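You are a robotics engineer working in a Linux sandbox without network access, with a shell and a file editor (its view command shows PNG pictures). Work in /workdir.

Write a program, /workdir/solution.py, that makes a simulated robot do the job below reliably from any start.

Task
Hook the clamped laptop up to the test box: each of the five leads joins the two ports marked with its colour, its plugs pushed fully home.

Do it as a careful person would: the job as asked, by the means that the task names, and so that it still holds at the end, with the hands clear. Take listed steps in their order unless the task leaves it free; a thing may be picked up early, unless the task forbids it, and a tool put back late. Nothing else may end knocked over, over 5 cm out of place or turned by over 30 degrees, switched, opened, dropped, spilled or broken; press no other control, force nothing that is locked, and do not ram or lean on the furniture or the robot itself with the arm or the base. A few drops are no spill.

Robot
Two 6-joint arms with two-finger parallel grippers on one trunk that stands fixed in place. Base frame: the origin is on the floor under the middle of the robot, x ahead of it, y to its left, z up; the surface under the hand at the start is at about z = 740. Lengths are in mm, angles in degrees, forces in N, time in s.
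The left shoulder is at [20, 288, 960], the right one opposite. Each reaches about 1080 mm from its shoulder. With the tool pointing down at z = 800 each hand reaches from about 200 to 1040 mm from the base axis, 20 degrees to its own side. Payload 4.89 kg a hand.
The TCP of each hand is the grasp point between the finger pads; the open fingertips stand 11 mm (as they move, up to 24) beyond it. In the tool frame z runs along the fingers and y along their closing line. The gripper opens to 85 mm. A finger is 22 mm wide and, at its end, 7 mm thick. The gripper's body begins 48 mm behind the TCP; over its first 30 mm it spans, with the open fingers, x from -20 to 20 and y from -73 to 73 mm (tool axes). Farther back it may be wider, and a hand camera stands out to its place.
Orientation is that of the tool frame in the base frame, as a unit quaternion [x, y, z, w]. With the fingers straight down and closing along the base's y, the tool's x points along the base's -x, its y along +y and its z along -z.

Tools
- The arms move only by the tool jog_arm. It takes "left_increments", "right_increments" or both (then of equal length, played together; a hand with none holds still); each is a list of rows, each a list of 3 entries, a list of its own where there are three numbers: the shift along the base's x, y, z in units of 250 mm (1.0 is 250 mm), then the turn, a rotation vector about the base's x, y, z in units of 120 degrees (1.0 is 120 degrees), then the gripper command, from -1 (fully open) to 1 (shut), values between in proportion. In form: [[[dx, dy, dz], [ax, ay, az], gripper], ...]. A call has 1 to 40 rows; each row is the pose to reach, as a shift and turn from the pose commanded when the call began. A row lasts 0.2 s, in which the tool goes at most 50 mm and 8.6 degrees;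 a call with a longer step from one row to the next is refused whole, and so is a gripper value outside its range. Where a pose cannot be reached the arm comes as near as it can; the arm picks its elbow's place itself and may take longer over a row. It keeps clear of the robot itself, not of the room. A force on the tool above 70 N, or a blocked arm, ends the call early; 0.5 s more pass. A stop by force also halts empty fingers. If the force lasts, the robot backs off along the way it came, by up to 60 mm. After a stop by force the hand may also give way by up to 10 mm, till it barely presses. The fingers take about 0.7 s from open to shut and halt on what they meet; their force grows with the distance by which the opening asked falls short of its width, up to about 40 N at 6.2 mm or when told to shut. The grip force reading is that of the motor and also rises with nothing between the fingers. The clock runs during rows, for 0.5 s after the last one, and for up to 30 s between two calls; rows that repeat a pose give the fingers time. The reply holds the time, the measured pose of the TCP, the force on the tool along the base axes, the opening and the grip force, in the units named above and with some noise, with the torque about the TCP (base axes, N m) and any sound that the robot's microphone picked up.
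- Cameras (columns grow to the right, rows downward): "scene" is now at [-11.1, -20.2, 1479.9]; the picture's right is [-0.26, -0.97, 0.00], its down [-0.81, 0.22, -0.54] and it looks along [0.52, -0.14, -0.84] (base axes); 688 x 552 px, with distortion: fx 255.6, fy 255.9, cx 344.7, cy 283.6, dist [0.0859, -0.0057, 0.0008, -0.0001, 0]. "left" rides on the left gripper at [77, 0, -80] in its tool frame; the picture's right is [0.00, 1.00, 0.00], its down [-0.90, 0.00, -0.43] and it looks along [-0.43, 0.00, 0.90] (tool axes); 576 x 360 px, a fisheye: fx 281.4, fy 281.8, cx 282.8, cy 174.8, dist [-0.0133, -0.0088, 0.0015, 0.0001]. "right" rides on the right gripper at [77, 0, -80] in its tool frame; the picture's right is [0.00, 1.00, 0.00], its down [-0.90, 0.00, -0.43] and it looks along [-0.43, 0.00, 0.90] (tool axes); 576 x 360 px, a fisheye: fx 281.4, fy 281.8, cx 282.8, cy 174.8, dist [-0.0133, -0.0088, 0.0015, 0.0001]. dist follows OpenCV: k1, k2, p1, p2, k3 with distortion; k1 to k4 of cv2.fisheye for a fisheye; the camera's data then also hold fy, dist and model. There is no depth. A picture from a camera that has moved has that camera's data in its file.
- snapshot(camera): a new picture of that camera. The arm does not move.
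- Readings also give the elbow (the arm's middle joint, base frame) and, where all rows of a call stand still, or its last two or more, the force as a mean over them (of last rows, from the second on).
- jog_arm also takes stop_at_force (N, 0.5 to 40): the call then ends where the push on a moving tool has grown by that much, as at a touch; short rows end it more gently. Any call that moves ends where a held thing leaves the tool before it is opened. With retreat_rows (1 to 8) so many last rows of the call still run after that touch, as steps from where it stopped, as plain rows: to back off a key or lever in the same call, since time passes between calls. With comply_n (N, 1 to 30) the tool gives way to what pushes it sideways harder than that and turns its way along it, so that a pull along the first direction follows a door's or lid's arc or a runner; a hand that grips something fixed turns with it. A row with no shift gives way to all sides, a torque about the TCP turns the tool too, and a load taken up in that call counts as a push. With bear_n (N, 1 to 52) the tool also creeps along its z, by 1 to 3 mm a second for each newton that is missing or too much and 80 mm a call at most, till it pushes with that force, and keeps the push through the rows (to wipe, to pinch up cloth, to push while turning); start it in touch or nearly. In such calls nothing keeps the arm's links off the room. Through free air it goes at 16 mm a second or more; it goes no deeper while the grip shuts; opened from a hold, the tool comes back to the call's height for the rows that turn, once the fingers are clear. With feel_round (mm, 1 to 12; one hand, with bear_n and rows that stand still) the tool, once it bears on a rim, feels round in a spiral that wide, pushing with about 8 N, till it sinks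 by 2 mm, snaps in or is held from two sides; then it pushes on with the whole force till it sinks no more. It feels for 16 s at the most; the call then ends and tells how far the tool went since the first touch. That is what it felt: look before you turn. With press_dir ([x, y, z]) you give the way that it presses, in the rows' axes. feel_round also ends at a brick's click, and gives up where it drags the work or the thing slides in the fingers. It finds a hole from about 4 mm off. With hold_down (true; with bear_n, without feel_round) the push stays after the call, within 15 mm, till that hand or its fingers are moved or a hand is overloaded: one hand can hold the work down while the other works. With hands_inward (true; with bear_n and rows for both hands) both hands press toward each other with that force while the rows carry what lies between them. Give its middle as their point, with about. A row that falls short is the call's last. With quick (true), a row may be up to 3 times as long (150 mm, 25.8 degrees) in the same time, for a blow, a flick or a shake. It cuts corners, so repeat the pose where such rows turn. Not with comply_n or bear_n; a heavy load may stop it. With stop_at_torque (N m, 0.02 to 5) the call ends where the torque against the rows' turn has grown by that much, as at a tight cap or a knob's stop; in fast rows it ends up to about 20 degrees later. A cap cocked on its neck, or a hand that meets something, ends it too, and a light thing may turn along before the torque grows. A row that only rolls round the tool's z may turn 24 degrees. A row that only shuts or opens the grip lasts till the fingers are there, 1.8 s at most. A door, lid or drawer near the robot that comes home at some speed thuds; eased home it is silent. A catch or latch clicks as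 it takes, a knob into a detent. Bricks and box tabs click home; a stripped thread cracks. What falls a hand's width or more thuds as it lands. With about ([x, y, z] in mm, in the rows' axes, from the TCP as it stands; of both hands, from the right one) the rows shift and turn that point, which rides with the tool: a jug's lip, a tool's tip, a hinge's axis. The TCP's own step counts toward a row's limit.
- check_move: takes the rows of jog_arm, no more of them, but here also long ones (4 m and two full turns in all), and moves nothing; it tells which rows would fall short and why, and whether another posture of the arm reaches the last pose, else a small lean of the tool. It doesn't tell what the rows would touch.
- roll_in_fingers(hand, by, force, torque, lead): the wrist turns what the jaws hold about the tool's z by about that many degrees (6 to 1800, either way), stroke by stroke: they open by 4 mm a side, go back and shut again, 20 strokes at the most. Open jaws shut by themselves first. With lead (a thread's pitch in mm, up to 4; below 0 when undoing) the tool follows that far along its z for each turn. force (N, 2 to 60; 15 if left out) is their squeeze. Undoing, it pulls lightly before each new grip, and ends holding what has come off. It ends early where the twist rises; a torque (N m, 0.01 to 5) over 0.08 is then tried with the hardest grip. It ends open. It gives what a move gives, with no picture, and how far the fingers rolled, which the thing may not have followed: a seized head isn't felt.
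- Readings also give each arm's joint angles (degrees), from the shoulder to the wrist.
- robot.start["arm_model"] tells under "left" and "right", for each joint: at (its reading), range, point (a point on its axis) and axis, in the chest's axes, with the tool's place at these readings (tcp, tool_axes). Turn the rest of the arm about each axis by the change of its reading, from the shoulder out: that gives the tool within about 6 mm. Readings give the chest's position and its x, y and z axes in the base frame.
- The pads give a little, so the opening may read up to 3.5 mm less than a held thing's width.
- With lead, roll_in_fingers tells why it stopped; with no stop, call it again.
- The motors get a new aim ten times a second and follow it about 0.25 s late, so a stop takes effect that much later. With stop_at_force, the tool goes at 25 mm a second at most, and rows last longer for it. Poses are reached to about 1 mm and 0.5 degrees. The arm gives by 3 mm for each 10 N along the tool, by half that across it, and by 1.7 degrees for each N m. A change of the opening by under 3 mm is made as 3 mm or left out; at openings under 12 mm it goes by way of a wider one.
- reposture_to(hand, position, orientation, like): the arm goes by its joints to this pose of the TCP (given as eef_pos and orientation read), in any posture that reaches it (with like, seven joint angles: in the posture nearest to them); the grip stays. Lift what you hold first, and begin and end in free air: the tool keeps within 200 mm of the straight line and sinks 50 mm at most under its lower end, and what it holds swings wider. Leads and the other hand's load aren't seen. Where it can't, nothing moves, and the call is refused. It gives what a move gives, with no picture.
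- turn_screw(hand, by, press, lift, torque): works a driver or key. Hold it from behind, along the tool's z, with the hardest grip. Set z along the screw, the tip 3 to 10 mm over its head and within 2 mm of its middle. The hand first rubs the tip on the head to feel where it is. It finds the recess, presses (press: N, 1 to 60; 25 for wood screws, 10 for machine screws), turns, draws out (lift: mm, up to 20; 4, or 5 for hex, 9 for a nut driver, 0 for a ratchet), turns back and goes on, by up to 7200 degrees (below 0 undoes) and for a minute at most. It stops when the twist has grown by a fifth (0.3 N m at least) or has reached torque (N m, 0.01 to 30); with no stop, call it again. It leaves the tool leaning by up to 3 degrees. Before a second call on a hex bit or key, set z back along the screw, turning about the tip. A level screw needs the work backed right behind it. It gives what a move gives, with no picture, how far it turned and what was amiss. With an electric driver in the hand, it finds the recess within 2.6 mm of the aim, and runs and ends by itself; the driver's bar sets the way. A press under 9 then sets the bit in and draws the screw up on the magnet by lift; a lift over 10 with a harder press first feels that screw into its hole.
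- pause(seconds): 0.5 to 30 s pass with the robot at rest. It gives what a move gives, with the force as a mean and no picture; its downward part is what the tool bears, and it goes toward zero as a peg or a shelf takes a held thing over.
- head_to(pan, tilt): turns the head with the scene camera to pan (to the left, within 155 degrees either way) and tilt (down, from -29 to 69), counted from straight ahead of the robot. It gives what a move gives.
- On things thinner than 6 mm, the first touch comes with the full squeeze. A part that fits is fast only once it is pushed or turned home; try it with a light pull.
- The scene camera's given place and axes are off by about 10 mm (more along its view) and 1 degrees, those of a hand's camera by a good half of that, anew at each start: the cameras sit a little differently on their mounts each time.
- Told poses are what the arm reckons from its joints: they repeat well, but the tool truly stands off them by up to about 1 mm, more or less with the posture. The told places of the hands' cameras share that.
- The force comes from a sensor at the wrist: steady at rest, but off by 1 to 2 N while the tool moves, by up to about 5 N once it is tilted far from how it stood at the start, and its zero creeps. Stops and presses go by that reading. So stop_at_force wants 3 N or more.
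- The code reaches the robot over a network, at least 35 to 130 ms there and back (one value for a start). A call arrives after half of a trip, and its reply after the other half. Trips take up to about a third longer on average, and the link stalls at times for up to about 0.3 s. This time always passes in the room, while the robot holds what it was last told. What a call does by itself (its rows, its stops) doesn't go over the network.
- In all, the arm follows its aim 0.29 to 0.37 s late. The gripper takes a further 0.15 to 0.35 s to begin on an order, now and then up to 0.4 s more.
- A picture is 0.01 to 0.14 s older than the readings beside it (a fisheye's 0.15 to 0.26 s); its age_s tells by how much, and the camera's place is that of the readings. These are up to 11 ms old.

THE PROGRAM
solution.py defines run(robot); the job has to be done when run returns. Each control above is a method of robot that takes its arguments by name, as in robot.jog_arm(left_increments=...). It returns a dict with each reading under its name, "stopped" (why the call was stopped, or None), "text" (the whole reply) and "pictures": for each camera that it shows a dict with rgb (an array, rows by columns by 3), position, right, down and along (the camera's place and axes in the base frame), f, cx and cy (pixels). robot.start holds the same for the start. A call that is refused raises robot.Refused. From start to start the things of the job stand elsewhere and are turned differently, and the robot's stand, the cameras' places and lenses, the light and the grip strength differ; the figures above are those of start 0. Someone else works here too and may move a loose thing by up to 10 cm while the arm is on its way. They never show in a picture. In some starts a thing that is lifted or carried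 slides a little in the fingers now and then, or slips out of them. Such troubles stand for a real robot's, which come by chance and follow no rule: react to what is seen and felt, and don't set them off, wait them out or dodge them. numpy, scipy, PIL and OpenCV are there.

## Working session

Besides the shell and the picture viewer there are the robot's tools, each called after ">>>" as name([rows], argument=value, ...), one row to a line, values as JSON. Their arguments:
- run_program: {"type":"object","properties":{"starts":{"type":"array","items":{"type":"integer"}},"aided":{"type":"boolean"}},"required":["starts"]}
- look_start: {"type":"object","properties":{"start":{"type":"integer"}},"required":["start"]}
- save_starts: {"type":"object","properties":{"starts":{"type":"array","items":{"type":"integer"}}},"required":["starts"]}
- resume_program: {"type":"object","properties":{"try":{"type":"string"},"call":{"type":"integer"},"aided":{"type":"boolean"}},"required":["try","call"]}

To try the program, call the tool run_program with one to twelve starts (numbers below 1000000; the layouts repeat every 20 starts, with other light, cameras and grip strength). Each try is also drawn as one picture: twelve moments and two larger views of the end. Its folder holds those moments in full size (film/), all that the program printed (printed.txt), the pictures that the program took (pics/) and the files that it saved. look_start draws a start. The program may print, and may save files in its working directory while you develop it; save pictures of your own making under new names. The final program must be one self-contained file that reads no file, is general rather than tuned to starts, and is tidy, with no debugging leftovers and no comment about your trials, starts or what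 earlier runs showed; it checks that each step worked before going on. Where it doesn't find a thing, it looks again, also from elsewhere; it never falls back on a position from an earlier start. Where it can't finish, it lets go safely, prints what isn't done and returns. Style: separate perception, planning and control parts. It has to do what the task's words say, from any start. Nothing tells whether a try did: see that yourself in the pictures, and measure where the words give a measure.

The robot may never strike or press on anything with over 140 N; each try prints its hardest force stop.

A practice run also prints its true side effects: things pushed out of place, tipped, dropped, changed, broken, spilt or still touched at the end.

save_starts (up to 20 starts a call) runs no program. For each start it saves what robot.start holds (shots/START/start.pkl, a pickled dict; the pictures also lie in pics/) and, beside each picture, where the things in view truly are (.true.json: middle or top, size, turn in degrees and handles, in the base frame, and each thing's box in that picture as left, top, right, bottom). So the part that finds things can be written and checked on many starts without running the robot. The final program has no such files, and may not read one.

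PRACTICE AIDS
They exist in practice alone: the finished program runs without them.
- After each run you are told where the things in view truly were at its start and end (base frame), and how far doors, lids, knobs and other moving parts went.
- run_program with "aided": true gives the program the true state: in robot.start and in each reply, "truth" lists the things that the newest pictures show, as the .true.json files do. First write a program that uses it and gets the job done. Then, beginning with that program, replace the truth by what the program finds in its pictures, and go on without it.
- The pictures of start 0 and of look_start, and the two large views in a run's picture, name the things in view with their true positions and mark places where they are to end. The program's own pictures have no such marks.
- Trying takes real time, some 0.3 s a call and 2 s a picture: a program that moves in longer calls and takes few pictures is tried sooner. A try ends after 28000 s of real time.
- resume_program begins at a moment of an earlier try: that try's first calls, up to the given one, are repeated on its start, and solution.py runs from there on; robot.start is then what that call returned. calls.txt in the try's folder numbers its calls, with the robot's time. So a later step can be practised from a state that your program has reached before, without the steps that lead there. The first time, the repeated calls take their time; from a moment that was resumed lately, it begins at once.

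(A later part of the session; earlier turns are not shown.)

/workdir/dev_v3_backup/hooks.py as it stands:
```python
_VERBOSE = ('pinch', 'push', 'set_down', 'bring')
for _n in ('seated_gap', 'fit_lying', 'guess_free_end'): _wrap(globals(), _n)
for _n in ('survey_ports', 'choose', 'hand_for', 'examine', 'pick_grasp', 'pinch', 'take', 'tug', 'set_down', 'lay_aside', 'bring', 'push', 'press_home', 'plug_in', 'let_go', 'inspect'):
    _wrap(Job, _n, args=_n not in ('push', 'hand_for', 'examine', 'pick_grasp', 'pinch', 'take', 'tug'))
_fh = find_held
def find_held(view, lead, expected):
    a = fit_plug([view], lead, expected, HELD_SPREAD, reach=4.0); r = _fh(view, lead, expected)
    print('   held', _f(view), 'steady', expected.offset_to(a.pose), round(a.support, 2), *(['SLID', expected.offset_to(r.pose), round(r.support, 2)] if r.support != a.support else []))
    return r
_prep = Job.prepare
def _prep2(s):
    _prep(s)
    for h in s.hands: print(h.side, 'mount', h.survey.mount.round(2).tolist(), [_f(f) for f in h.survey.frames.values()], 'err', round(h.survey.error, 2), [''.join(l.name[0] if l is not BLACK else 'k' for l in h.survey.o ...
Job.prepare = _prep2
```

```bash
cd /workdir && cat dev/p6_job.py
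```

```text
class Job:
    """The whole task, step by step."""

    def __init__(self, robot):
        self.robot = robot
        self.hands = [Hand(robot, "left"), Hand(robot, "right")]
        self.active = None
        self.site = None
        self.litter = None
        self.middle = np.array([600.0, 0.0, NOMINAL_TABLE_Z])
        self.tried, self.unseen, self.misgripped, self.tugged = Places(), Places(), Places(), Places()
        self.tugs, self.turnovers = Counter(), Counter()
        self.foulings, self.presses, self.unplugs = Counter(), Counter(), Counter()
        self.snapped, self.not_home = set(), set()
        self.idle_turns = 0

    # ---- Getting about ----

    def route(self, hand, goal):
        return hand.route(goal, self.middle[2] + TRAVEL_HEIGHT)

    def park(self, hand):
        place = [480.0, self.middle[1] / 2 + hand.sign * 490.0, self.middle[2] + 290.0]
        hand.move(*self.route(hand, Pose(place, FINGERS_DOWN)), opening=FULL_OPENING)

    def use(self, hand):
        if self.active not in (None, hand):
            self.park(self.active)
        self.active = hand

    def look_from(self, hand, tools):
        """A picture from the first of the tool poses that the arm can take."""
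        self.use(hand)
        tool = next((tool for tool in tools if hand.reaches(*self.route(hand, tool))), None)
        if tool is None:
            raise Setback(f"the {hand.side} hand cannot get to its viewpoint")
        hand.glide(*self.route(hand, tool), opening=FULL_OPENING)
        return hand.look()

    def look_down(self, hand, target, distance, lean=-CAMERA_TILT):
        tilts = ((0.0, lean), (-30.0 * hand.sign, lean), (0.0, lean + 15.0), (0.0, lean + 30.0))
        return self.look_from(hand, (viewpoint(self.site.blocks, target, distance, tool_axes(*tilt)) for tilt in tilts))

    # ---- Finding the ports ----

    def find_devices(self):
        for hand in self.hands:
            self.park(hand)
        for pan, tilt in ((0, 52), (-15, 58), (15, 58), (0, 40)):
            self.robot.head_to(pan=pan, tilt=tilt)
            view = View(self.robot.snapshot(camera="scene")["pictures"]["scene"])
            frames = {device: find_device(view, device) for device in DEVICES}
            if all(frames.values()):
                middle = Pose((frames[LAPTOP].p + frames[BOX].p) / 2, frames[BOX].R)
                self.middle = middle.p - PORT_HEIGHT * UP
                return frames, find_table_edge(view, middle)
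        raise Setback("the laptop and the box were not both found")

    def survey_ports(self, hand, frames, is_rough):
        """Looks at each row of ports from several sides, keeping well clear while its place is rough."""
        self.use(hand)
        survey = hand.survey = Survey(frames)
        for device in DEVICES:
            for distance, heading, lean, roll in SURVEY_VIEWS:
                if survey.seen(device) < 4:
                    frame = survey.frames[device]
                    blocks = [block for other in DEVICES for block in device_blocks(other, survey.frames[other])]
                    margin = 65.0 if is_rough and not survey.sightings else 18.0 if survey.seen(device) > 1 else 30.0
                    tool = viewpoint(blocks, frame.p, distance, tool_axes(frame.heading + heading, lean, roll), margin)
                    path = [tool] if survey.seen(device) else self.route(hand, tool)
                    if hand.reaches(*path):
                        hand.glide(*path)
                        survey.add(hand.look(), device)
            if survey.seen(device) < 3:
                raise Setback(f"the ports of the {device.name} were not made out")

    def prepare(self):
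        frames, edge = self.find_devices()
        left, right = self.hands
        self.survey_ports(right, frames, is_rough=True)
        self.survey_ports(left, right.survey.frames, is_rough=False)
        self.middle = np.mean([frame.p for frame in left.survey.frames.values()], 0) - PORT_HEIGHT * UP
        self.site = Site(left.survey, edge)

    # ---- Choosing a plug ----

    def choose(self):
        """Looks over the table, from more places if a plug is missing, and picks the next plug."""
        site = self.site
        xs, ys = np.arange(-420.0, 150.0, 2.0), np.arange(-560.0, 560.0, 2.0)
        missing = [lead for lead in LEADS if site.open_ports(lead)]
        views, moves = [], []
        for x, y in OVERVIEW_PLACES:
            views.append(self.look_down(self.active, site.frame.apply([x, y, 0]), 385.0))
            litter = find_litter(views[-1], site, site.frame, xs, ys)
            self.litter = litter if len(views) == 1 else self.litter
            for lead in list(missing):
                fits = [Fit(fit.pose, fit.support - 0.15 * self.unseen.count(lead, body_middle(lead, fit.pose)))
                        for fit in find_plugs(views[-1], lead, site, site.frame, xs, ys)]
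                fits = sorted(fits, key=lambda fit: -fit.support)[:len(site.open_ports(lead))]
                moves += rank_moves(views[-1], site, lead, fits, litter)
                if fits and fits[0].support > SURE_SUPPORT:
                    missing.remove(lead)
            if not missing:
                break
        for lead, device in product(missing, DEVICES):
            if (device, lead) in site.seated:
                pose = guess_free_end(views[0], lead, site.survey.port(device, lead), site)
                moves += [Move(lead, pose, site.open_ports(lead)[0], 70.0, is_seen=False)] if pose else []
        return min(moves, key=lambda move: move.cost + 3.0 * self.tried.count(move.lead, move.place) ** 2, default=None)

    def path_to_port(self, hand, move, tool):
        """The way of a hand that takes a plug with that tool pose and carries it to its port."""
        held = squared_hold(tool.inverse() @ move.pose)
        inserted = insertion_pose(move.lead, hand.survey.port(move.device, move.lead), held, move.lead.tip_length + 8.0)
        return [*self.route(hand, tool), tool.shifted(CARRY_HEIGHT * UP), inserted]

    def hand_for(self, move):
        """The hand whose wrist suits the plug's heading, unless the other one reaches better."""
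        heading, side = move.pose.heading, self.site.frame.local(move.pose.p)[1]
        liking = side / 450.0 - np.sin(np.radians(heading))
        hands = sorted(self.hands, key=lambda hand: -hand.sign * liking)
        if (self.tried.count(move.lead, move.place) - 1) % 4 > 1:
            hands.reverse()
        axes = tool_axes(heading, GRASP_LEAN)
        tool = floored(Pose(move.place, axes), 30.0, self.site.table_z)
        for to_port, hand in product((True, False), hands):
            self.use(hand)
            if hand.reaches(*(self.path_to_port(hand, move, tool) if to_port else self.route(hand, tool))):
                return hand
        return hands[0]

    # ---- Taking it ----

    def examine(self, hand, move):
        """A close look at the plug. Returns the picture and the move as that picture has it."""
        lead, pose = move.lead, move.pose
        span = np.arange(-130.0, 130.0, 2.0)
        misses = self.unseen.count(lead, move.place)
        for _ in range(3):
            view = self.look_from(hand, close_viewpoints(self.site, lead, pose)[2 * misses % 8:])
            fits = find_plugs(view, lead, self.site, Pose([*pose.p[:2], self.site.table_z]), span, span)
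            fit = min(fits, key=lambda fit: np.linalg.norm(fit.pose.p - pose.p) - 150.0 * fit.support, default=None)
            if fit is None:
                break
            if np.linalg.norm(fit.pose.p - pose.p) < 30.0:
                return view, replace(move, pose=fit.pose, is_seen=True)
            if fit.support < SURE_SUPPORT:
                break
            pose = fit.pose
        self.unseen.add(lead, move.place)
        if move.is_seen and not misses:
            raise Setback(f"the {lead.name} plug is not where it was seen")
        return view, replace(move, pose=pose, is_seen=False)

    def pick_grasp(self, hand, move, view):
        """The cheapest grasp that the arm can reach. A tug gets dearer with each one made."""
        site, lead, pose = self.site, move.lead, move.pose
        trace = trace_cable(view, lead, pose, site)
        self.litter = self.litter.apart_from(lead, pose, trace)
        xs, ys = np.arange(-220.0, 30.0), np.arange(-160.0, 160.0)
        litter = find_litter(view, site, pose.levelled(site.table_z), xs, ys, raised=(14.0, 25.0, 36.0))
        litter = litter.without(view, lead, pose, trace)
        firm = next((grasp for grasp in firm_grasps(lead, pose, litter, site)
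                     if move.is_seen and hand.reaches(*self.path_to_port(hand, move, grasp.tool))), None)
        misgrips = self.misgripped.count(lead, move.place)
        margin = firm.cost + 30.0 * misgrips - TUG_COST * (1 + self.tugs[lead]) if firm else np.inf
        loose = loose_grasps(lead, pose, trace, litter, site, move.is_seen and misgrips < 2) if margin > 0 else []
        loose = [replace(grasp, cost=grasp.cost + 20.0 * self.tugged.count(lead, grasp.tool.p)) for grasp in loose]
        for tug in tugs_in_order(lead, pose, [grasp for grasp in loose if grasp.cost < margin], self.litter, site):
            end = tug.tool.shifted(tug.shift)
            if hand.reaches(*self.route(hand, tug.tool), end.shifted(TUG_LIFT * UP), end):
                return tug
        if firm is None:
            raise Setback(f"the {lead.name} plug cannot be grasped where it lies")
        return firm

    def hover_over(self, hand, grasp, opening):
        above = grasp.tool.shifted(45.0 * UP)
        hand.glide(*hand.route(above, min(hand.aim.p[2], self.site.table_z + TRAVEL_HEIGHT)), opening=opening)

    def pinch(self, hand, tool, opening, leeway, overshoot=2.5):
        """Comes down to a touch and shuts the fingers, unless they stop more than leeway too high."""
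        hand.move(tool.shifted(40.0 * UP), tool.shifted(-overshoot * UP), opening=opening, step=4.0, stop_at_force=4.0)
        if hand.pose.p[2] - tool.p[2] > leeway:
            return False
        hand.set_grip(0.0)
        return hand.opening > 1.5

    def take(self, hand, move, view, grasp):
        """Pinches the plug by its flanks. Returns its frame in the tool, and its roll as it lay."""
        lead, table_z = move.lead, self.site.table_z
        self.hover_over(hand, grasp, grasp.opening + 14.0)
        fit = fit_lying([view, hand.look()], lead, move.pose, table_z)
        if fit.support < 0.45:
            self.misgripped.add(lead, move.place)
            raise Setback(f"the {lead.name} plug does not lie as it seemed to")
        tool = fit.pose.unrolled() @ move.pose.unrolled().inverse() @ grasp.tool
        is_piled = tool.p[2] > grasp.tool.p[2] + 3.5
        if not self.pinch(hand, tool, grasp.opening, lead.height / 2 - 1.5, 0.5 if is_piled else 2.5) or not (
                lead.height - 1.5 < hand.opening < np.hypot(lead.width, lead.height * (not lead.is_round)) + 1.0):
            self.misgripped.add(lead, move.place)
            raise Setback(f"the fingers did not close on the {lead.name} plug")
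        return squared_hold(hand.pose.inverse() @ fit.pose), plug_roll(lead, fit.pose)

    def tug(self, hand, move, grasp):
        """Drags a plug that cannot be grasped firmly where it lies to a free spot."""
        self.tugged.add(move.lead, grasp.tool.p)
        self.hover_over(hand, grasp, grasp.opening)
        if not self.pinch(hand, grasp.tool, grasp.opening, 25.0):
            self.misgripped.add(move.lead, move.place)
            raise Setback(f"the fingers missed the {move.lead.name} lead")
        self.tugs[move.lead] += 1
        self.set_down(hand, Pose(grasp.tool.p + grasp.shift, hand.aim.R), TUG_LIFT)

    def set_down(self, hand, tool, lift):
        """Takes what is held to a tool pose on the table, at a height of lift, and lets go of it."""
        start = hand.aim.shifted(max(tool.p[2] + lift - hand.aim.p[2], 0.0) * UP)
        hand.drag(start, tool.shifted(lift * UP))
        hand.move(hand.aim.shifted((tool.p[2] + 1.5 - hand.aim.p[2]) * UP), step=5.0, stop_at_force=5.0)
        hand.set_grip(hand.opening + 10.0)
        hand.move(hand.aim.shifted(-25.0 * hand.aim.R[:, 2] + 25.0 * UP), step=15.0)

    def lay_aside(self, hand, lead, held, roll=0.0, swing=0.0):
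        """Lays a plug that sits badly in the fingers on a free spot, to be picked up afresh."""
        for tool, lift in islice(resting_places(lead, hand.aim, held, roll, swing, self.litter, self.site), 20):
            if hand.reaches(tool.shifted(lift * UP), tool, tool.shifted(100.0 * UP)):
                return self.set_down(hand, tool, lift)
        raise Setback(f"there is no good spot to lay the {lead.name} plug")

    def turn_over(self, hand, lead, held):
        """Rolls a plug that stood on its edge, one way or the other, so that it falls flat when let go.

        If its twisted cable keeps standing it up again, it is also swung round and laid farther off.
        """
        self.turnovers[lead] += 1
        count = self.turnovers[lead]
        swing = -np.copysign(60.0 + 30.0 * (count % 3), (hand.aim @ held).heading) * (count > 2)
        self.lay_aside(hand, lead, held, 50.0 * (-1) ** count, swing)

    # ---- Plugging it in ----

    def bring(self, hand, device, lead, held):
        """Carries the plug to its port. Returns its frame in the tool by then, or None if that won't do."""
        site, port = self.site, hand.survey.port(device, lead)
        has_arrived = hand.drag(*carry_path(site, lead, port, hand.aim, held), limit=8.0)
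        if hand.opening < lead.height - 1.5:
            raise Setback(f"the {lead.name} plug has slipped out")
        if not has_arrived:
            return None
        hand.glide(hand.aim)
        view = hand.look()
        fit = find_held(view, lead, view.tool @ held)
        if self.foulings[device, lead] < 2 and is_fouled(view, lead, fit.pose, port):
            self.foulings[device, lead] += 1
            return None
        held = upright_hold(lead, view.tool.inverse() @ fit.pose)
        inserted = insertion_pose(lead, port, held, lead.tip_length).apply(hand_points(lead.width))
        return held if fit.support > 0.4 and holds_flanks(lead, hand.opening) and site.clearance(inserted) > 0 else None

    def push(self, hand, device, lead, deepest, rim=0.0):
        """Pushes toward the port in short steps till the plug snaps in or goes no farther, then eases off.

        Returns False if it met something hard less than rim ahead.
        """
        start, idle, ahead = hand.aim, hand.force, hand.survey.port(device, lead).R[:, 0]
        gone, touch, is_blocked = 0.0, np.inf, False
        for asked in np.arange(5.5, deepest + 25.0, 3.0):
            is_moving = hand.move(start.shifted(asked * ahead), step=1.5, rest=2)
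            last, gone, force = gone, (hand.pose.p - start.p) @ ahead, (idle - hand.force) @ ahead
            touch = min(touch, gone) if force > 3.0 else touch
            if hand.heard_snap:
                self.snapped.add((device, lead))
                hand.move(hand.aim.shifted(2.0 * ahead), step=1.0, rest=1)
                break
            is_blocked = force > 13.0 and gone - last < 0.45 and gone - touch < 0.9 and gone < rim
            if is_blocked or force > MAX_PUSH or gone > deepest + 3.0 or not is_moving:
                break
        for _ in range(3):
            force = (idle - hand.force) @ ahead
            if force > 5.0:
                hand.move(hand.aim.shifted(-0.31 * force * ahead), step=4.0)
        return not is_blocked

    def read_gap(self, hand, device, lead):
        """The gap between a port and its plug, seen from as many sides as it takes; None if there is no plug."""
        port = hand.survey.port(device, lead)
        for heading, lean, roll in PORT_VIEWS:
            tool = viewpoint(self.site.blocks, port.apply([-20.0, 0, 0]), 135.0, tool_axes(heading, lean, roll))
            gap = seated_gap(self.look_from(hand, [tool]), lead, port) if hand.reaches(tool) else None
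            if gap is not None:
                return gap
        return None

    def release_at(self, hand, device, lead):
        """Lets go of a plug in its port. Returns the gap that is left, or None if it fell out."""
        port = hand.survey.port(device, lead)
        hand.set_grip(lead.width + 9.0)
        hand.glide(hand.aim.shifted(42.0 * UP - 6.0 * port.R[:, 0]), step=14.0)
        gap = seated_gap(hand.look(), lead, port)
        return self.read_gap(hand, device, lead) if gap is None else gap

    def straddle(self, hand, lead, plug, back, lean):
        """Shuts the fingers on a plug that sits in a port, back mm behind the front of its body."""
        axes = tool_axes(plug.heading, lean)
        tool = Pose(plug.apply([-back, 0, -7.0]) - finger_reach(lead.width) * axes[:, 2], axes)
        hand.glide(*hand.route(tool, tool.p[2] + 45.0), opening=lead.width + 9.0, step=15.0)
        hand.set_grip(0.0)

    def press_home(self, hand, device, lead, gap):
        """Shuts the fingers behind the body of a plug that is part way in, and pushes on its back."""
        plug = hand.survey.port(device, lead) @ Pose([-gap, 0, 0])
        self.presses[device, lead] += 1
        self.straddle(hand, lead, plug, lead.length + PAD_HALF_WIDTH + 2.5, 0.0)
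        self.push(hand, device, lead, gap + 3.0)
        return self.release_at(hand, device, lead)

    def unplug(self, hand, device, lead, gap):
        """Draws out a plug that something keeps from going home, and lays it aside."""
        plug = hand.survey.port(device, lead) @ Pose([-gap, 0, 0])
        self.unplugs[device, lead] += 1
        self.straddle(hand, lead, plug, 15.0, GRASP_LEAN)
        held = squared_hold(hand.pose.inverse() @ plug)
        if not hand.move(hand.aim.shifted(-35.0 * plug.R[:, 0]), step=3.0):
            raise Setback(f"the {lead.name} plug did not come out of the {device.name}")
        self.note(device, lead, None)
        self.lay_aside(hand, lead, held)

    def note(self, device, lead, gap):
        """Keeps track of whether a port holds its plug, and whether that is home."""
        key = device, lead
        self.not_home.discard(key)
        if gap is None:
            self.site.seated.discard(key)
            self.snapped.discard(key)
            del self.presses[key]
        else:
            self.site.seated.add(key)
            if gap > (LOOSE_GAP if key in self.snapped else HOME_GAP):
                self.not_home.add(key)

    def settle(self, hand, device, lead, gap):
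        """Sees a plug home that shows this gap: presses it if need be, and draws it out if that does not help.

        Returns whether it touched the plug.
        """
        key = device, lead
        self.note(device, lead, gap)
        is_doubtful = gap is not None and (gap > HOME_GAP or not (key in self.snapped or self.presses[key]))
        if not is_doubtful or self.presses[key] >= 3:
            return False
        gap = self.press_home(hand, device, lead, max(gap, 0.0))
        self.note(device, lead, gap)
        if key in self.not_home and self.unplugs[key] < 3:
            self.unplug(hand, device, lead, gap)
        return True

    def plug_in(self, hand, device, lead, held):
        """Feels the held plug into its port and lets go. Returns False if it did not enter."""
        port = hand.survey.port(device, lead)
        for shift in ENTRY_SHIFTS:
            hand.glide(insertion_pose(lead, port, held, -3.0, shift), step=6.0, angle=2.0, rest=2)
            if self.push(hand, device, lead, lead.tip_length + 3.0, rim=lead.tip_length - 1.0):
                self.settle(hand, device, lead, self.release_at(hand, device, lead))
                return True
        hand.move(insertion_pose(lead, port, held, -25.0, (0, 25.0)), step=10.0)
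        return False

    def connect(self, move):
        """One turn at a plug: it ends in its port, or lying where it is easier to take."""
        self.tried.add(move.lead, move.place)
        lead, hand = move.lead, self.hand_for(move)
        view, move = self.examine(hand, move)
        grasp = self.pick_grasp(hand, move, view)
        if grasp.shift is not None:
            return self.tug(hand, move, grasp)
        taken, roll = self.take(hand, move, view, grasp)
        if not lead.is_round and hand.opening < (lead.width + lead.height) / 2:
            return self.turn_over(hand, lead, taken)
        if abs(roll) > 30.0 or not holds_flanks(lead, hand.opening):
            return self.lay_aside(hand, lead, taken, -0.5 * np.clip(roll, -60.0, 60.0))
        held = self.bring(hand, move.device, lead, taken)
        if held is None or not self.plug_in(hand, move.device, lead, held):
            self.lay_aside(hand, lead, taken)

    # ---- Checking and ending ----

    def inspect(self):
        """Looks at every port; doubtful ones get a closer look. Returns whether a plug had to be touched."""
        has_touched = False
        for device, hand in sorted(zip(DEVICES, self.hands), key=lambda pair: pair[1] is not self.active):
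            view = self.look_down(hand, hand.survey.frames[device].apply([-20.0, 0, 0]), 170.0, lean=-15.0)
            for lead in LEADS:
                gap = seated_gap(view, lead, hand.survey.port(device, lead))
                if ((device, lead) in self.site.seated) != (gap is not None) or (gap or 0.0) > HOME_GAP:
                    gap = self.read_gap(hand, device, lead)
                has_touched |= self.settle(hand, device, lead, gap)
        return has_touched

    def let_go(self, hand):
        """Opens the fingers, low over the table if they carry something, and lifts the hand clear."""
        if hand.asked == 0.0:
            depth = -self.site.frame.local(hand.aim.p)[0]
            if hand.opening > 1.5 and hand.aim.p[2] > self.site.table_z + 45.0:
                tool = hand.aim.shifted(min(depth - 110.0, 0.0) * self.site.frame.R[:, 0])
                lift = tool.p[2] - self.site.table_z - 27.0
                self.set_down(hand, tool.shifted(-lift * UP), lift)
            else:
                hand.set_grip(hand.opening + 10.0)
        hand.move(hand.aim.shifted(max(self.middle[2] + TRAVEL_HEIGHT - hand.aim.p[2], 0.0) * UP), step=25.0, rest=2)

    def recover(self, setbacks):
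        """Frees the hand after a setback; after several in a row the other hand takes over."""
        self.let_go(self.active)
        if setbacks % 3 == 0 and self.site:
            self.use(next(hand for hand in self.hands if hand is not self.active))

    def take_turn(self):
        """Deals with one plug, or checks the ports if there is none or nothing moves on. Returns True at the end."""
        if self.site is None:
            self.prepare()
        count = len(self.site.seated)
        self.idle_turns += 1
        move = self.choose() if count < len(PORTS) and self.idle_turns % 7 else None
        if move is None:
            return not self.inspect() and len(self.site.seated) == len(PORTS)
        self.connect(move)
        if len(self.site.seated) > count:
            self.idle_turns = 0
        return False

    def work(self):
        setbacks = 0
        for _ in range(MAX_TURNS):
            try:
                if setbacks and self.active:
                    self.recover(setbacks)
                if self.take_turn():
                    break
                setbacks = 0
            except (Setback, self.robot.Refused) as setback:
                print("Trying again:", setback)
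                setbacks += 1

    def unfinished(self):
        done = self.site.seated - self.not_home if self.site else set()
        return [key for key in PORTS if key not in done]

    def finish(self):
        try:
            if self.active:
                self.let_go(self.active)
                self.park(self.active)
        except self.robot.Refused as refusal:
            print("The hand could not be parked:", refusal)
        for device, lead in self.unfinished():
            print(f"Not done: the {lead.name} plug is not home in the {device.name}.")
        if not self.unfinished():
            print("All five leads are plugged in.")


def run(robot):
    job = Job(robot)
    try:
        job.work()
    finally:
        job.finish()
```

```bash
cd /workdir && cat dev/p5_control.py dev/p4_plan.py
```

```text
# =============================================================================
# Control
# =============================================================================

class Setback(Exception):
    """A step did not work; the job goes on from a fresh look."""


class Hand:
    """One arm with its gripper and camera. aim is the pose last commanded."""

    def __init__(self, robot, side):
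        self.robot, self.side = robot, side
        self.sign = 1.0 if side == "left" else -1.0
        self.reading = robot.start
        self.aim = self.pose
        self.asked = FULL_OPENING
        self.survey = None

    def _read(self, name):
        return np.array(self.reading[f"{self.side}_{name}"], float)

    @property
    def pose(self):
        return Pose(self._read("eef_pos"), Rotation.from_quat(self._read("orientation")).as_matrix())

    @property
    def opening(self):
        return float(self._read("opening"))

    @property
    def force(self):
        return self._read("mean force" if f"{self.side}_mean force" in self.reading else "force")

    @property
    def heard_snap(self):
        return any(line.startswith("heard") and ("snap" in line or "click" in line)
                   for line in self.reading["text"].splitlines())

    def _split(self, axes):
        """An orientation as a heading within this wrist's range and a tilt."""
        _, _, z, w = Rotation.from_matrix(axes @ FINGERS_DOWN).as_quat()
        middle = -35.0 * self.sign
        heading = middle + wrap(2 * np.degrees(np.arctan2(z, w)) - middle)
        return np.r_[heading, to_rotvec(turn("z", -heading) @ axes @ FINGERS_DOWN)]

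    def _path(self, start, goal, step, angle):
        first, last = self._split(start.R), self._split(goal.R)
        swing = abs(last[0] - first[0]) + np.linalg.norm(last[1:] - first[1:])
        count = int(np.ceil(max(np.linalg.norm(goal.p - start.p) / step, swing / angle, 1)))
        poses = []
        for share in np.arange(1, count + 1) / count:
            heading, *tilt = first + share * (last - first)
            axes = turn("z", heading) @ from_rotvec(tilt) @ FINGERS_DOWN
            poses.append(Pose(start.p + share * (goal.p - start.p), axes))
        return poses

    def _rows(self, poses):
        """Rows from the aim through the poses; their turns count on beyond half a turn."""
        rows, last = [], np.zeros(3)
        for pose in poses:
            spin = to_rotvec(pose.R @ self.aim.R.T)
            last = spin - 360.0 * unit(spin) if np.linalg.norm(spin - last) > 180.0 else spin
            rows.append([((pose.p - self.aim.p) / 250).tolist(), (last / 120).tolist(),
                         1.0 - 2.0 * self.asked / FULL_OPENING])
        return {f"{self.side}_increments": rows}

    def _fell_short(self):
        """Whether the hand is farther from its aim than the load on it explains."""
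        miss = self.aim.offset_to(self.pose)
        return (np.linalg.norm(miss[:3]) > 4.0 + 0.5 * np.linalg.norm(self.force)
                or np.linalg.norm(miss[3:]) > 3.0 + 4.0 * np.linalg.norm(self._read("moment")))

    def move(self, *goals, opening=None, step=40.0, angle=8.0, rest=0, **options):
        """Goes through the poses along straight lines. Returns False if it was stopped or fell short."""
        if opening is not None:
            self.asked = float(np.clip(opening, 0.0, FULL_OPENING))
        poses = [self.aim]
        for goal in goals:
            poses += self._path(poses[-1], goal, step, angle) + [goal]
        poses = poses[1:-1] + poses[-1:] * rest
        while poses:
            count = next((i for i, pose in enumerate(poses[:40])
                          if np.linalg.norm(to_rotvec(pose.R @ self.aim.R.T)) > 165), 40)
            batch, poses = poses[:count], poses[count:]
            self.reading = self.robot.jog_arm(**self._rows(batch), **options)
            self.aim = batch[-1]
            if self.reading["stopped"] or self._fell_short():
                self.aim = self.pose
                return False
        return True

    def reaches(self, *goals):
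        poses = [self.aim]
        for goal in goals:
            poses += self._path(poses[-1], goal, 400.0, 60.0)
        return "fall short" not in self.robot.check_move(**self._rows(poses[1:]))["text"]

    def route(self, goal, height):
        """Up to the height, across and down to the goal."""
        top = max(height, min(self.aim.p[2], goal.p[2]))
        first, last = (pose.shifted(max(top - pose.p[2], 0.0) * UP) for pose in (self.aim, goal))
        return [first] * bool(self.aim.p[2] < top - 1) + [last] * bool(goal.p[2] < top - 1) + [goal]

    def glide(self, *goals, rest=3, **options):
        """A move through free air that has to arrive."""
        has_arrived = self.move(*goals, rest=rest, **options)
        if not (has_arrived or self.reading["stopped"]) and np.linalg.norm(self.aim.offset_to(goals[-1])) < 20.0:
            has_arrived = self.move(goals[-1], rest=rest)
        if not has_arrived:
            raise Setback(f"the {self.side} hand did not arrive: {self.reading['stopped'] or 'it fell short'}")
        self.aim = self.aim.nudged(0.4 * self.aim.offset_to(self.pose))

    def drag(self, *goals, limit=6.0):
        """Takes a lead through the poses. Where something holds it back, it gives way and returns False."""
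        for goal in goals:
            start = self.aim
            if not self.move(goal, step=10.0, angle=5.0, stop_at_force=limit):
                way = start.p - self.aim.p
                self.move(self.aim.shifted(way * 15.0 / max(np.linalg.norm(way), 15.0)), step=5.0)
                return False
        return True

        self.move(self.aim, opening=opening, rest=1)

    def look(self):
        picture = self.robot.snapshot(camera=self.side)["pictures"][self.side]
        return View(picture, self.survey.mount, self.pose, self.opening)


# =============================================================================
# Planning
# =============================================================================

def tool_axes(heading, lean, roll=0.0):
    """Fingers down, tipped forward by lean and sideways by roll; the camera is behind them."""
    return turn("zxy", heading, roll, -lean) @ FINGERS_DOWN


def viewpoint(blocks, target, distance, axes, margin=15.0):
    """Tool pose that aims the open hand's camera at a point, backed off till the hand is clear."""
    sight = axes @ turn("y", -CAMERA_TILT) @ UP
    tool = Pose(target - distance * sight - axes @ CAMERA_IN_TOOL, axes)
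    while min(block.distance(tool.apply(hand_points(FULL_OPENING))).min() for block in blocks) < margin:
        tool = tool.shifted(-5.0 * sight)
    return tool


def close_viewpoints(site, lead, pose):
    """Tool poses for a close look at a loose plug: unhindered ones first, of these the steepest."""
    spine = pose.apply([[-back, 0, 0] for back in range(0, 50, 7)])
    tilts = [(pose.heading * share, lean, 0.0) for share in (1.0, 0.5, 0.0) for lean in (-CAMERA_TILT, -10.0, 5.0)]
    tilts += [(0.0, lean, roll) for lean in (-10.0, 15.0) for roll in (-25.0, 25.0)]
    tools = [viewpoint(site.blocks, spine[4], 185.0, tool_axes(*tilt)) for tilt in tilts]
    return sorted(tools, key=lambda tool: np.any([block.hides(tool.apply(CAMERA_IN_TOOL), spine)
                                                  for block in site.blocks], 0).sum() // 2)


@dataclass
class Grasp:
    """A way to pinch a lead, back mm behind the front of the plug's body.

    One with a shift serves to tug the plug elsewhere; one without is firm enough to plug it in.
    """
    tool: Pose
    opening: float
    back: float
    cost: float
    shift: np.ndarray = None


def floored(tool, opening, floor):
    """The tool pose slid along its fingers till the hand stands on the floor."""
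    height = floor - (hand_points(opening) @ tool.R[2]).min()
    return tool.shifted(tool.R[:, 2] * (height - tool.p[2]) / tool.R[2, 2])


def litter_under(tool, opening, litter):
    """Area of the litter that the fingers would land on or sweep up."""
    local = tool.local(litter.points)
    along = np.clip((PAD_HALF_WIDTH + 2.0 - np.abs(local[:, 0])) / 2.0, 0, 1)
    across = np.clip((opening / 2 + PAD_THICKNESS + 1.0 - np.abs(local[:, 1])) / 1.5, 0, 1)
    return litter.area * float(along @ across)


def best_pinch(places, thickness, gaps, tilt, litter, site):
    """The cheapest pinch with one tilt of the hand among (back, frame) places, or None."""
    def comes_down_freely(grasp):
        hand = grasp.tool.apply(hand_points(grasp.opening))
        return all(site.clearance(hand + height * UP) > 2.0 for height in (0.0, 15.0, 30.0))

    flip, lean, roll = tilt
    grasps = []
    for (back, frame), gap in product(places, gaps):
        opening = thickness + 2 * gap
        tool = floored(Pose(frame.p, tool_axes(frame.heading + flip, lean, roll)), opening, site.table_z)
        cost = LITTER_COST * litter_under(tool, opening, litter) + 12.0 / gap + 0.3 * abs(back - places[0][0])
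        grasps.append(Grasp(tool, opening, back, cost))
    return next(filter(comes_down_freely, sorted(grasps, key=lambda grasp: grasp.cost)), None)


def firm_grasps(lead, pose, litter, site):
    """Grasps by the flanks that leave the front of the plug free, best first."""
    places = [(back, pose @ Pose([-back, 0, 0])) for back in (15.5, 18.0, 21.0, 24.0)]
    grasps = []
    for lean, roll in ((GRASP_LEAN, 0), (GRASP_LEAN, 5), (GRASP_LEAN, -5), (GRASP_LEAN + 10, 0)):
        grasp = best_pinch(places, lead.width, (7.0, 5.0, 3.5, 2.3), (0, lean, roll), litter, site)
        if grasp:
            grasps.append(replace(grasp, cost=grasp.cost + abs(roll) + 0.5 * (lean - GRASP_LEAN)))
    return sorted(grasps, key=lambda grasp: grasp.cost)


def loose_grasps(lead, pose, trace, litter, site, is_seen):
    """Pinches along the cable and, if the plug is seen, on its body, with any tilt of the hand that holds."""
    body = [(back, pose @ Pose([-back, 0, 0])) for back in (16.0, 22.0, 10.0) if is_seen]
    cable = [(lead.length + RELIEF_LENGTH + TRACE_STEP * (i + 1), frame) for i, frame in enumerate(trace)
             if i % 2 and site.on_table(frame.p, 25.0)]
    grip_height = lead.height / 2 - 1.0 if lead.is_round else lead.height - 4.0
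    grasps = []
    for flip, lean in ((0, 0), (0, 25), (0, -20), (180, 0)):
        options = [(body, lead.width, [gap for gap in (7.0, 4.0, 2.3) if grip_height
                                       > (lead.width + gap + PAD_THICKNESS) * np.sin(np.radians(abs(roll)))], roll)
                   for roll in (0, -10, 10, -17, 17)]
        options += [(cable[i:i + 3], lead.cable, (8.0, 5.0), 0) for i in range(0, len(cable), 3)]
        for places, thickness, gaps, roll in options:
            grasp = best_pinch(places, thickness, gaps, (flip, lean, roll), litter, site)
            if grasp:
                extra = 0.2 * grasp.back + 0.4 * abs(roll) + 0.2 * abs(lean) + 0.04 * flip
                grasps.append(replace(grasp, cost=grasp.cost + extra))
    return grasps


def trailing(chain, shifts):
    """Where a limp chain of points ends up when its first point is pulled by each of the shifts."""
    links = np.linalg.norm(np.diff(chain, axis=0), axis=1)
    points = np.repeat(chain[None], len(shifts), 0)
    for _ in range(20):
        points[:, 0] += shifts / 20
        for i, link in enumerate(links):
            points[:, i + 1] = points[:, i] + link * unit(points[:, i + 1] - points[:, i])
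    return points


def overstretch(lead, pinch, back, shifts, litter, site):
    """For each shift of a pinch, the length of cable that its own lead or a connected one in its way would lack."""
    lengths, ways = np.linalg.norm(shifts, axis=1), unit(shifts)
    lack = np.zeros(len(shifts))
    for device in set(DEVICES) - set(site.open_ports(lead)):
        reach = np.linalg.norm(pinch + shifts - site.survey.port(device, lead).p, axis=1)
        lack += np.maximum(reach - min(SLACK_RADIUS, SLACK_LENGTH - back), 0.0)
    for other in LEADS:
        if not site.open_ports(other):
            offsets = litter.points[litter.owners == LEADS.index(other)] - pinch
            along, across = offsets @ ways.T, offsets @ np.cross(UP, ways).T
            swept = ((along > -10.0) & (along < lengths) & (np.abs(across) < 20.0)).sum(0) * litter.area
            ends = [site.survey.port(device, other).apply([-other.length - RELIEF_LENGTH, 0, 0]) for device in DEVICES]
            loop = sum(np.linalg.norm(pinch + shifts - end, axis=1) for end in ends)
            lack += (swept > 30.0) * np.maximum(loop - SLACK_LOOP, 0.0)
    return lack


def shifts_in_order(lead, pose, tool, litter, site, back=0.0, distances=(45, 70, 95, 120, 150, 190)):
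    """Yields the level shifts of the holding hand that bring a plug to a free spot, with their costs, best first.

    A plug that is pulled by its cable ends up somewhere between a stiff and a limp cable's outcome.
    """
    shifts = np.array([distance * direction(heading) for distance, heading in product(distances, range(0, 360, 20))])
    spine = pose.apply([[-lead.length, 0, 0], [-lead.length / 2, 0, 0], [0, 0, 0]])
    outcomes = [spine + shifts[:, None]]
    lengths = np.linalg.norm(shifts, axis=1)
    pinch = np.r_[tool.p[:2], pose.p[2]]
    costs = 0.05 * lengths + 0.5 * overstretch(lead, pinch, back, shifts, litter, site)
    if back > lead.length:
        costs[shifts @ unit(pinch - spine[0]) < 0.25 * lengths] = np.inf
        outcomes.append(trailing(np.vstack([pinch, spine]), shifts)[:, 1:])
    outcomes = np.array(outcomes)
    room = cKDTree(np.vstack([litter.points, site.frame.p])).query(outcomes)[0].min(2) - lead.width / 2
    costs += np.maximum(28.0 - room, 0.0).mean(0) + 0.5 * np.maximum(14.0 - room, 0.0).max(0)
    middles = outcomes[:, :, 1].mean(0)
    costs += 0.3 * np.maximum(NEAREST_EASY_X - middles[:, 0], 0.0)
    costs += 0.1 * np.maximum(np.abs(site.frame.local(middles)[:, 1]) - 280.0, 0.0)
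    costs[~(site.on_table(outcomes, 45.0) & (site.frame.local(outcomes)[..., 0] < -55.0)).all((0, 2))] = np.inf

    regrasp = floored(Pose(spine[1], tool_axes(pose.heading, GRASP_LEAN)), 30.0, site.table_z).apply(hand_points(30.0))
    carried = np.vstack([tool.apply(hand_points(10.0)), spine]) + TUG_LIFT * UP
    tightest = min(site.clearance(carried) - 0.5, 8.0)
    for k in np.argsort(costs)[:np.isfinite(costs).sum()]:
        if site.clearance(regrasp + shifts[k]) > 15.0 and all(
                site.clearance(carried + share * shifts[k]) > tightest for share in (0.1, 0.25, 0.5, 0.75, 1.0)):
            yield shifts[k], costs[k]


def tugs_in_order(lead, pose, grasps, litter, site):
    """Yields the grasps with their best shifts, cheapest first. Shifts are planned only as far as needed."""
    planned = []
    for grasp in sorted(grasps, key=lambda grasp: grasp.cost):
        planned.sort(key=lambda tug: tug.cost)
        while planned and planned[0].cost < grasp.cost + 4.0:
            yield planned.pop(0)
        for shift, cost in islice(shifts_in_order(lead, pose, grasp.tool, litter, site, grasp.back), 1):
            planned.append(replace(grasp, shift=shift, cost=grasp.cost + cost))
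    yield from sorted(planned, key=lambda tug: tug.cost)


def resting_places(lead, tool, held, roll, swing, litter, site):
    """Yields tool poses that lay a held plug on a free spot, rolled and swung round, each with the lift to it."""
    plug, hand = tool @ held, hand_points(lead.width + 10.0)
    middle = site.frame.local(body_middle(lead, plug))
    x, y, _ = site.frame.apply([min(middle[0], -110.0), middle[1], 0])
    lying = lying_pose(lead, x, y, plug.heading + swing, site.table_z, roll)
    low = lying @ held.inverse()
    low = low.shifted(max(site.table_z - low.apply(hand)[:, 2].min(), 0.0) * UP)
    lift = np.clip(tool.p[2] - low.p[2] + 0.4 * abs(swing), 0.0, 50.0) + TUG_LIFT
    start = tool.shifted(max(low.p[2] + lift - tool.p[2], 0.0) * UP)
    tightest = min(site.clearance(start.apply(hand)) - 0.5, 5.0)
    distances = (90, 130, 170) if swing else (1, 35, 70, 105, 140)
    for shift, _ in shifts_in_order(lead, lying, low, litter, site, distances=distances):
        way = start.offset_to(low.shifted(shift + lift * UP))
        poses = [start.nudged(share * way) for share in (0.2, 0.4, 0.6, 0.8, 1.0)] + [low.shifted(shift)]
        if all(site.clearance(pose.apply(hand)) > tightest for pose in poses):
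            yield poses[-1], lift


@dataclass
class Move:
    """A loose plug and the device that it is to go to. One that is not seen is only guessed to lie there."""
    lead: Lead
    pose: Pose
    device: Device
    cost: float
    is_seen: bool = True

    @property
    def place(self):
        return body_middle(self.lead, self.pose)


def pick_device(site, lead, pose, twin):
    """The device that leaves the lead without a loop: the left one for its left plug."""
    free = site.open_ports(lead)
    if len(free) == 1:
        return free[0]
    is_left = pose.local(twin.p)[1] < 0 if twin else site.frame.local(pose.p)[1] > 0
    return LAPTOP if is_left else BOX


def rank_moves(view, site, lead, fits, litter):
    """Costs for a lead's loose plugs: begun leads go first, then those near the ports, free plugs before others.

    The black lead goes early, as it is the hardest to make out under the others.
    """
    depths = [-site.frame.local(body_middle(lead, fit.pose))[0] for fit in fits]
    moves = []
    for fit, depth in zip(fits, depths):
        grasps = firm_grasps(lead, fit.pose, litter.without(view, lead, fit.pose, []), site)
        twin = next((other.pose for other in fits if other is not fit), None)
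        cost = 25.0 * len(site.open_ports(lead)) + 0.1 * min(depths) + 0.03 * depth - 12.0 * (lead is BLACK)
        cost += min(0.15 * grasps[0].cost, 8.0) if grasps else 8.0
        cost += 200.0 * max(SURE_SUPPORT + 0.05 - fit.support, 0.0)
        moves.append(Move(lead, fit.pose, pick_device(site, lead, fit.pose, twin), cost))
    return moves


class Places:
    """A tally of things that happened to leads, by where on the table."""

    def __init__(self):
        self.entries = []

    def add(self, lead, point):
        self.entries.append((lead, point))

    def count(self, lead, point):
        return sum(other is lead and np.linalg.norm(place - point) < 15.0 for other, place in self.entries)


def holds_flanks(lead, opening):
    """Whether the fingers' opening fits a plug that sits square between them."""
    return -1.3 < opening - lead.width < 0.65


def squared_hold(held):
    """A plug's frame in the tool once the pads have centred it and turned it parallel."""
    ahead = unit(held.R[:, 0] * [1, 0, 1])
    return Pose(held.p * [1, 0, 1], np.column_stack([ahead, [0, 1, 0], np.cross(ahead, [0, 1, 0])]))


def upright_hold(lead, held):
    """A plug's frame in the tool; a round plug's roll is chosen to keep the hand upright."""
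    if not lead.is_round:
        return held
    ahead = held.R[:, 0]
    up = unit(np.cross(ahead, [0.0, 1.0, 0.0]))
    return Pose(held.p, np.column_stack([ahead, np.cross(up, ahead), up]))


def insertion_pose(lead, port, held, depth, shift=(0.0, 0.0)):
    """Tool pose that puts the held plug's tip that deep into the port."""
    return port @ Pose([depth - lead.tip_length, *shift]) @ held.inverse()


def carry_path(site, lead, port, tool, held):
    """From the table to the port: back from under what lies on the tip, up, across and straight down."""
    hand, ahead = tool.apply(hand_points(lead.width)), direction((tool @ held).heading)
    steps = [3.0 * UP - back * ahead for back in (0.0, 10.0, 22.0)]
    drawn = tool.shifted(next((step for step in steps[::-1] if site.clearance(hand + step) > 3.0), steps[0]))
    room = min(-75.0 - site.frame.local((drawn @ held).p)[0], 0.0)
    clear = drawn.shifted(9.0 * UP + room * site.frame.R[:, 0])
    far, near = (insertion_pose(lead, port, held, depth, (0.0, CARRY_HEIGHT - PORT_HEIGHT)) for depth in (-45.0, -14.0))
    return [tool.shifted(steps[0]), drawn, clear, clear.shifted((far.p[2] - clear.p[2]) * UP), far, near,
            insertion_pose(lead, port, held, -14.0)]
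```

```bash
cd /workdir && cat dev/debug.py dev/hooks.py; grep -n -E "^#41[0-9]|^#42[0-4]" runs/013_start15/log.txt | cut -c1-220 | head -40
```

```text
# ======== development logging ========
import pickle as _pk, os as _os, time as _time, traceback as _tb
np.set_printoptions(precision=1, suppress=True, linewidth=200)
_LOG = open('log.txt', 'w', buffering=1); _print = print
def print(*a): _print(*a, file=_LOG)
_N = [0]; _CALL = [0]; _TAG = ['']; _JOB = [None]; _TRUTH = [None]
def _f(x):
    if isinstance(x, Pose):
        return f"{x.p}{Rotation.from_matrix(x.R).as_euler('ZYX', degrees=True)}"
    if isinstance(x, Fit): return f"Fit({_f(x.pose)} {x.support:.2f})"
    if isinstance(x, (Lead, Device)): return x.name
    if isinstance(x, Hand): return x.side
    if isinstance(x, View): return f"v{getattr(x, 'n', '?')}"
    if isinstance(x, (list, tuple)): return '[' + ', '.join(_f(a) for a in x) + ']'
    if isinstance(x, float): return f"{x:.2f}"
    if isinstance(x, np.ndarray): return str(x).replace('\n', '') if x.size < 13 else f'<{len(x)}>'
    if hasattr(x, '__dataclass_fields__'): return type(x).__name__ + '(' + ' '.join(_f(getattr(x, k)) for k in x.__dataclass_fields__) + ')'
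    if isinstance(x, (Site, Survey, Job, dict)): return '.'
    return str(x)
class _Spy:
    def __init__(s, r): s._r = r; s.start = r.start; s.Refused = r.Refused
    def __getattr__(s, k):
        fn = getattr(s._r, k)
        def call(**kw):
            _CALL[0] += 1
            r = fn(**kw)
            if 'truth' in r: _TRUTH[0] = r['truth']
            known = tuple(x + ':' for x in r if x != 'heard') + ('every row',)
            if k == 'jog_arm':
                extra = [l[:150] for l in r['text'].split('\n') if l and not l.startswith(known) and 'changed by as much' not in l]
                if extra: print(f'      #{_CALL[0]}', extra)
            if k == 'check_move' and 'short' in r['text']: print('      check:', r['text'][:130])
            return r
        return call
def _wrap(owner, name, show=True, args=True):
    fn = owner[name] if isinstance(owner, dict) else getattr(owner, name)
    def w(*a, **k):
        old = _TAG[0]
        if not isinstance(owner, dict):
            _TAG[0] = name
            if args: print(f'#{_CALL[0]} {name}', ' '.join(_f(x) for x in a[1:]))
        try: r = fn(*a, **k)
        finally: _TAG[0] = old
        if show and r is not None: print(f'   {name}', ' '.join(_f(x) for x in a[:2] if isinstance(x, (View, Lead))), '->', _f(r))
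        return r
    if isinstance(owner, dict): owner[name] = w
    else: setattr(owner, name, w)
_look = Hand.look
def _look2(s):
    v = _look(s); v.n = _N[0]; _N[0] += 1
    p = dict(v.picture); p['rgb'] = cv2.imencode('.png', p['rgb'])[1].tobytes()
    j = _JOB[0]
    st = None if j.site is None else (j.site.edge, [(d.name, l.name) for d, l in j.site.seated])
    sv = {h.side: (h.survey.mount, {d.name: (f.p, f.R) for d, f in h.survey.frames.items()}, {d.name: m for d, m in h.survey.mismatch.items()}) for h in j.hands if h.survey}
    _pk.dump(dict(tag=_TAG[0], side=s.side, pic=p, mount=s.survey.mount, tool=(v.tool.p, v.tool.R), opening=v.opening, site=st, surveys=sv, call=_CALL[0], truth=_TRUTH[0]), open(f'v{v.n:03d}.pkl', 'wb'))
    return v
Hand.look = _look2
_move = Hand.move
def _move2(s, *g, **k):
    r = _move(s, *g, **k)
    if _TAG[0] in _VERBOSE: print(f'      #{_CALL[0]} to {g[-1].p} at {s.pose.p} F {s.force} M {s._read("moment").round(2).tolist()} op {s.opening} {s._read("gripper_force")}', '' if r else 'STOP')
    return r
Hand.move = _move2
_rank = rank_moves
def rank_moves(*a, **k):
    r = _rank(*a, **k)
    print('      ranks', _f(a[0]), a[2].name, ' '.join(f'({m.pose.p[0]:.0f},{m.pose.p[1]:.0f},{m.pose.heading:.0f}) {f.support:.2f}={m.cost:.0f}' for m, f in zip(r, a[3])))
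    return r
def _restore(job, path):
    d = _pk.load(open(path, 'rb')); D = {x.name: x for x in DEVICES}; L = {x.name: x for x in LEADS}
    for h in job.hands:
        m, fr, mm = d['surveys'][h.side]
        h.survey = Survey({D[k]: Pose(*v) for k, v in fr.items()}); h.survey.mount = m; h.survey.mismatch = {D[k]: v for k, v in mm.items()}
        if h.side == d['side']: job.active = h
    job.site = Site(job.hands[0].survey, d['site'][0]); job.site.seated = {(D[a], L[b]) for a, b in d['site'][1]}; job.snapped = set(job.site.seated)
    job.middle = job.site.frame.p
def run(robot):
    job = _JOB[0] = Job(_Spy(robot))
    t = _time.process_time()
    try:
        if _RESUME: _restore(job, _RESUME)
        job.work()
    except Exception: print(_tb.format_exc()); _print('CRASH')
    _print('left:', _f(job.unfinished()), 'turns', len(job.tried.entries), 'tugs', sum(job.tugs.values()))
    print('sim time', job.active.reading['time_s'], 'cpu', round(_time.process_time() - t), 'calls', _CALL[0], 'views', _N[0])
    try:
        job.look_down(job.active, job.site.frame.apply([-85, 0, 0]), 385.0); job.finish()
    except Exception: print(_tb.format_exc())
_VERBOSE = ('pinch', 'push', 'set_down', 'bring', 'unplug')
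for _n in ('seated_gap', 'fit_lying', 'guess_free_end'): _wrap(globals(), _n)
for _n in ('survey_ports', 'choose', 'hand_for', 'examine', 'pick_grasp', 'pinch', 'take', 'tug', 'set_down', 'lay_aside', 'bring', 'push', 'press_home', 'unplug', 'read_gap', 'plug_in', 'let_go', 'inspect'):
    _wrap(Job, _n, args=_n not in ('push', 'hand_for', 'examine', 'pick_grasp', 'pinch', 'take', 'tug'))
_fh = find_held
def find_held(view, lead, expected):
    a = fit_plug([view], lead, expected, HELD_SPREAD, reach=4.0); r = _fh(view, lead, expected)
    print('   held', _f(view), 'steady', expected.offset_to(a.pose), round(a.support, 2), *(['SLID', expected.offset_to(r.pose), round(r.support, 2)] if r.support != a.support else []))
    return r
_foul = is_fouled
def is_fouled(*a):
    r = _foul(*a)
    if r: print('   FOULED')
    return r
_prep = Job.prepare
def _prep2(s):
    _prep(s)
    for h in s.hands: print(h.side, 'mount', h.survey.mount.round(2).tolist(), [_f(f) for f in h.survey.frames.values()], 'err', round(h.survey.error, 2), [''.join(l.name[0] if l is not BLACK else 'k' for l in h.survey.order(d)) for d in DEVICES], 'edge', s.site.edge)
Job.prepare = _prep2
389:#414 bring left box green [-14.7  -0.   25.9][180.  -12.3 180. ]
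401:#424 plug_in left box green [-15.   -0.   25.7][ 179.8  -12.9 -180. ]
```

```bash
cd /workdir && sed -n 385,404p runs/013_start15/log.txt | cut -c1-200; grep -n -B3 -A12 "^#61[0-3] bring" runs/013_start19/log.txt | cut -c1-200
```

```text
      #413 to [291.4 180.9 763.2] at [292.  180.7 766. ] F [ 0.2  0.  -0.5] M [0.0, -0.01, 0.0] op 23.5 0.1 STOP
      #414 to [292.  180.7 766. ] at [291.9 180.7 766.8] F [-0.5  0.5  0.6] M [-0.07, -0.08, 0.02] op 9.3 38.1 
   pinch  -> True
   take  -> [[-14.7  -0.   25.9][180.  -12.3 180. ], 0.00]
#414 bring left box green [-14.7  -0.   25.9][180.  -12.3 180. ]
      #415 to [292.  180.7 769. ] at [292.  180.6 768.8] F [-0.3  0.  -1. ] M [-0.02, -0.07, 0.03] op 9.3 37.8 
      #416 to [286.2 201.9 769. ] at [289.5 189.8 768.8] F [ 0.3 -0.5 -0.5] M [0.06, -0.01, 0.01] op 9.3 37.7 
      #417 to [286.2 201.9 778. ] at [289.4 189.7 777.7] F [-0.1 -0.2 -1.2] M [0.01, -0.07, 0.0] op 9.3 37.6 
      #418 to [286.2 201.9 874. ] at [288.8 189.8 874.1] F [-0.2  0.3 -1.3] M [-0.07, -0.07, 0.0] op 9.3 37.6 
      #419 to [ 525.7 -110.5  874. ] at [ 528.4 -123.2  874.3] F [-0.7  0.7 -1. ] M [-0.1, -0.14, -0.05] op 9.3 38.3 
      #420 to [ 556.7 -110.4  874. ] at [ 560.  -122.9  873.5] F [-0.7  0.3 -1.4] M [-0.05, -0.16, -0.03] op 9.3 38.0 
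      #421 to [ 556.7 -110.4  804. ] at [ 560.1 -122.9  804.5] F [-0.4  0.5 -0.3] M [-0.07, -0.1, -0.02] op 9.3 38.0 
      #422 to [ 556.7 -110.4  804. ] at [ 559.9 -122.9  804.5] F [-0.5  0.5 -0.3] M [-0.03, -0.09, -0.01] op 9.3 38.0 
      #423 to [ 556.7 -110.4  804. ] at [ 556.9 -109.9  803.4] F [-0.5  0.1 -0.9] M [0.0, -0.13, -0.01] op 9.3 38.5 
   held v70 steady [ 0.3 -0.   0.2  0.   0.6  0.2] 0.81
   bring  -> [-15.   -0.   25.7][ 179.8  -12.9 -180. ]
#424 plug_in left box green [-15.   -0.   25.7][ 179.8  -12.9 -180. ]
      #426 to [ 572.6 -110.2  803.6] at [ 572.8 -110.3  803.6] F [-0.3  0.2 -0.6] M [-0.03, -0.07, -0.01] op 9.3 37.6 
      #427 to [ 575.6 -110.2  803.6] at [ 575.3 -110.4  803.8] F [-1.9  0.7  1.4] M [-0.08, -0.15, -0.01] op 9.3 38.1 
      #428 to [ 578.6 -110.2  803.6] at [ 577.7 -110.5  804. ] F [-3.5  0.5  2.8] M [-0.07, -0.18, -0.02] op 9.3 38.2 
570-      #611 to [335.1 222.  765.8] at [334.9 222.1 766.3] F [-0.8 -0.6  0.5] M [0.04, -0.1, 0.03] op 9.2 37.1 
571-   pinch  -> True
572-   take  -> [[-14.4  -0.   25.9][180.  -12.8 180. ], 0.00]
573:#611 bring left box green [-14.4  -0.   25.9][180.  -12.8 180. ]
574-      #612 to [335.1 222.  768.8] at [335.  222.1 768.2] F [-0.9 -0.8 -1. ] M [0.07, -0.11, 0.03] op 9.2 36.8 
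575-      #613 to [326.6 242.3 768.8] at [329.  235.2 768.4] F [-0.7 -0.8 -1. ] M [0.07, -0.09, 0.04] op 9.2 37.6 
576-      #614 to [326.6 242.3 777.8] at [329.2 235.3 777.9] F [-1.1 -0.9 -1.4] M [0.06, -0.13, 0.04] op 9.2 37.0 
577-      #615 to [326.6 242.3 873.6] at [328.6 235.2 873.6] F [-0.8 -1.1 -1.3] M [0.1, -0.1, 0.04] op 9.2 36.5 
578-      #617 to [ 475.3 -160.7  873.6] at [ 477.9 -167.2  873.4] F [-0.1 -0.5 -1.2] M [0.04, -0.02, -0.01] op 9.2 37.2 
579-      #618 to [ 506.3 -160.7  873.6] at [ 509.1 -167.4  873.4] F [-0.1 -0.5 -1.1] M [0.03, -0.01, 0.0] op 9.2 36.4 
580-      #619 to [ 506.3 -160.7  803.6] at [ 508.5 -167.4  803.8] F [ 0.  -0.3 -0.9] M [0.02, -0.01, 0.01] op 9.2 37.1 
581-      #620 to [ 506.3 -160.7  803.6] at [ 508.6 -167.5  804. ] F [-0.1 -0.3 -0.9] M [0.0, -0.03, 0.0] op 9.2 36.8 
582-      #621 to [ 506.3 -160.7  803.6] at [ 506.5 -160.8  802.7] F [ 0.2 -0.3 -1. ] M [0.03, 0.0, 0.01] op 9.2 36.9 
583-   held v99 steady [ 0.  -0.2  0.  -0.   0.  -0.6] 0.89
584-   bring  -> [-14.5  -0.2  25.9][-179.4  -12.8  179.9]
585-#622 plug_in left box green [-14.5  -0.2  25.9][-179.4  -12.8  179.9]
```

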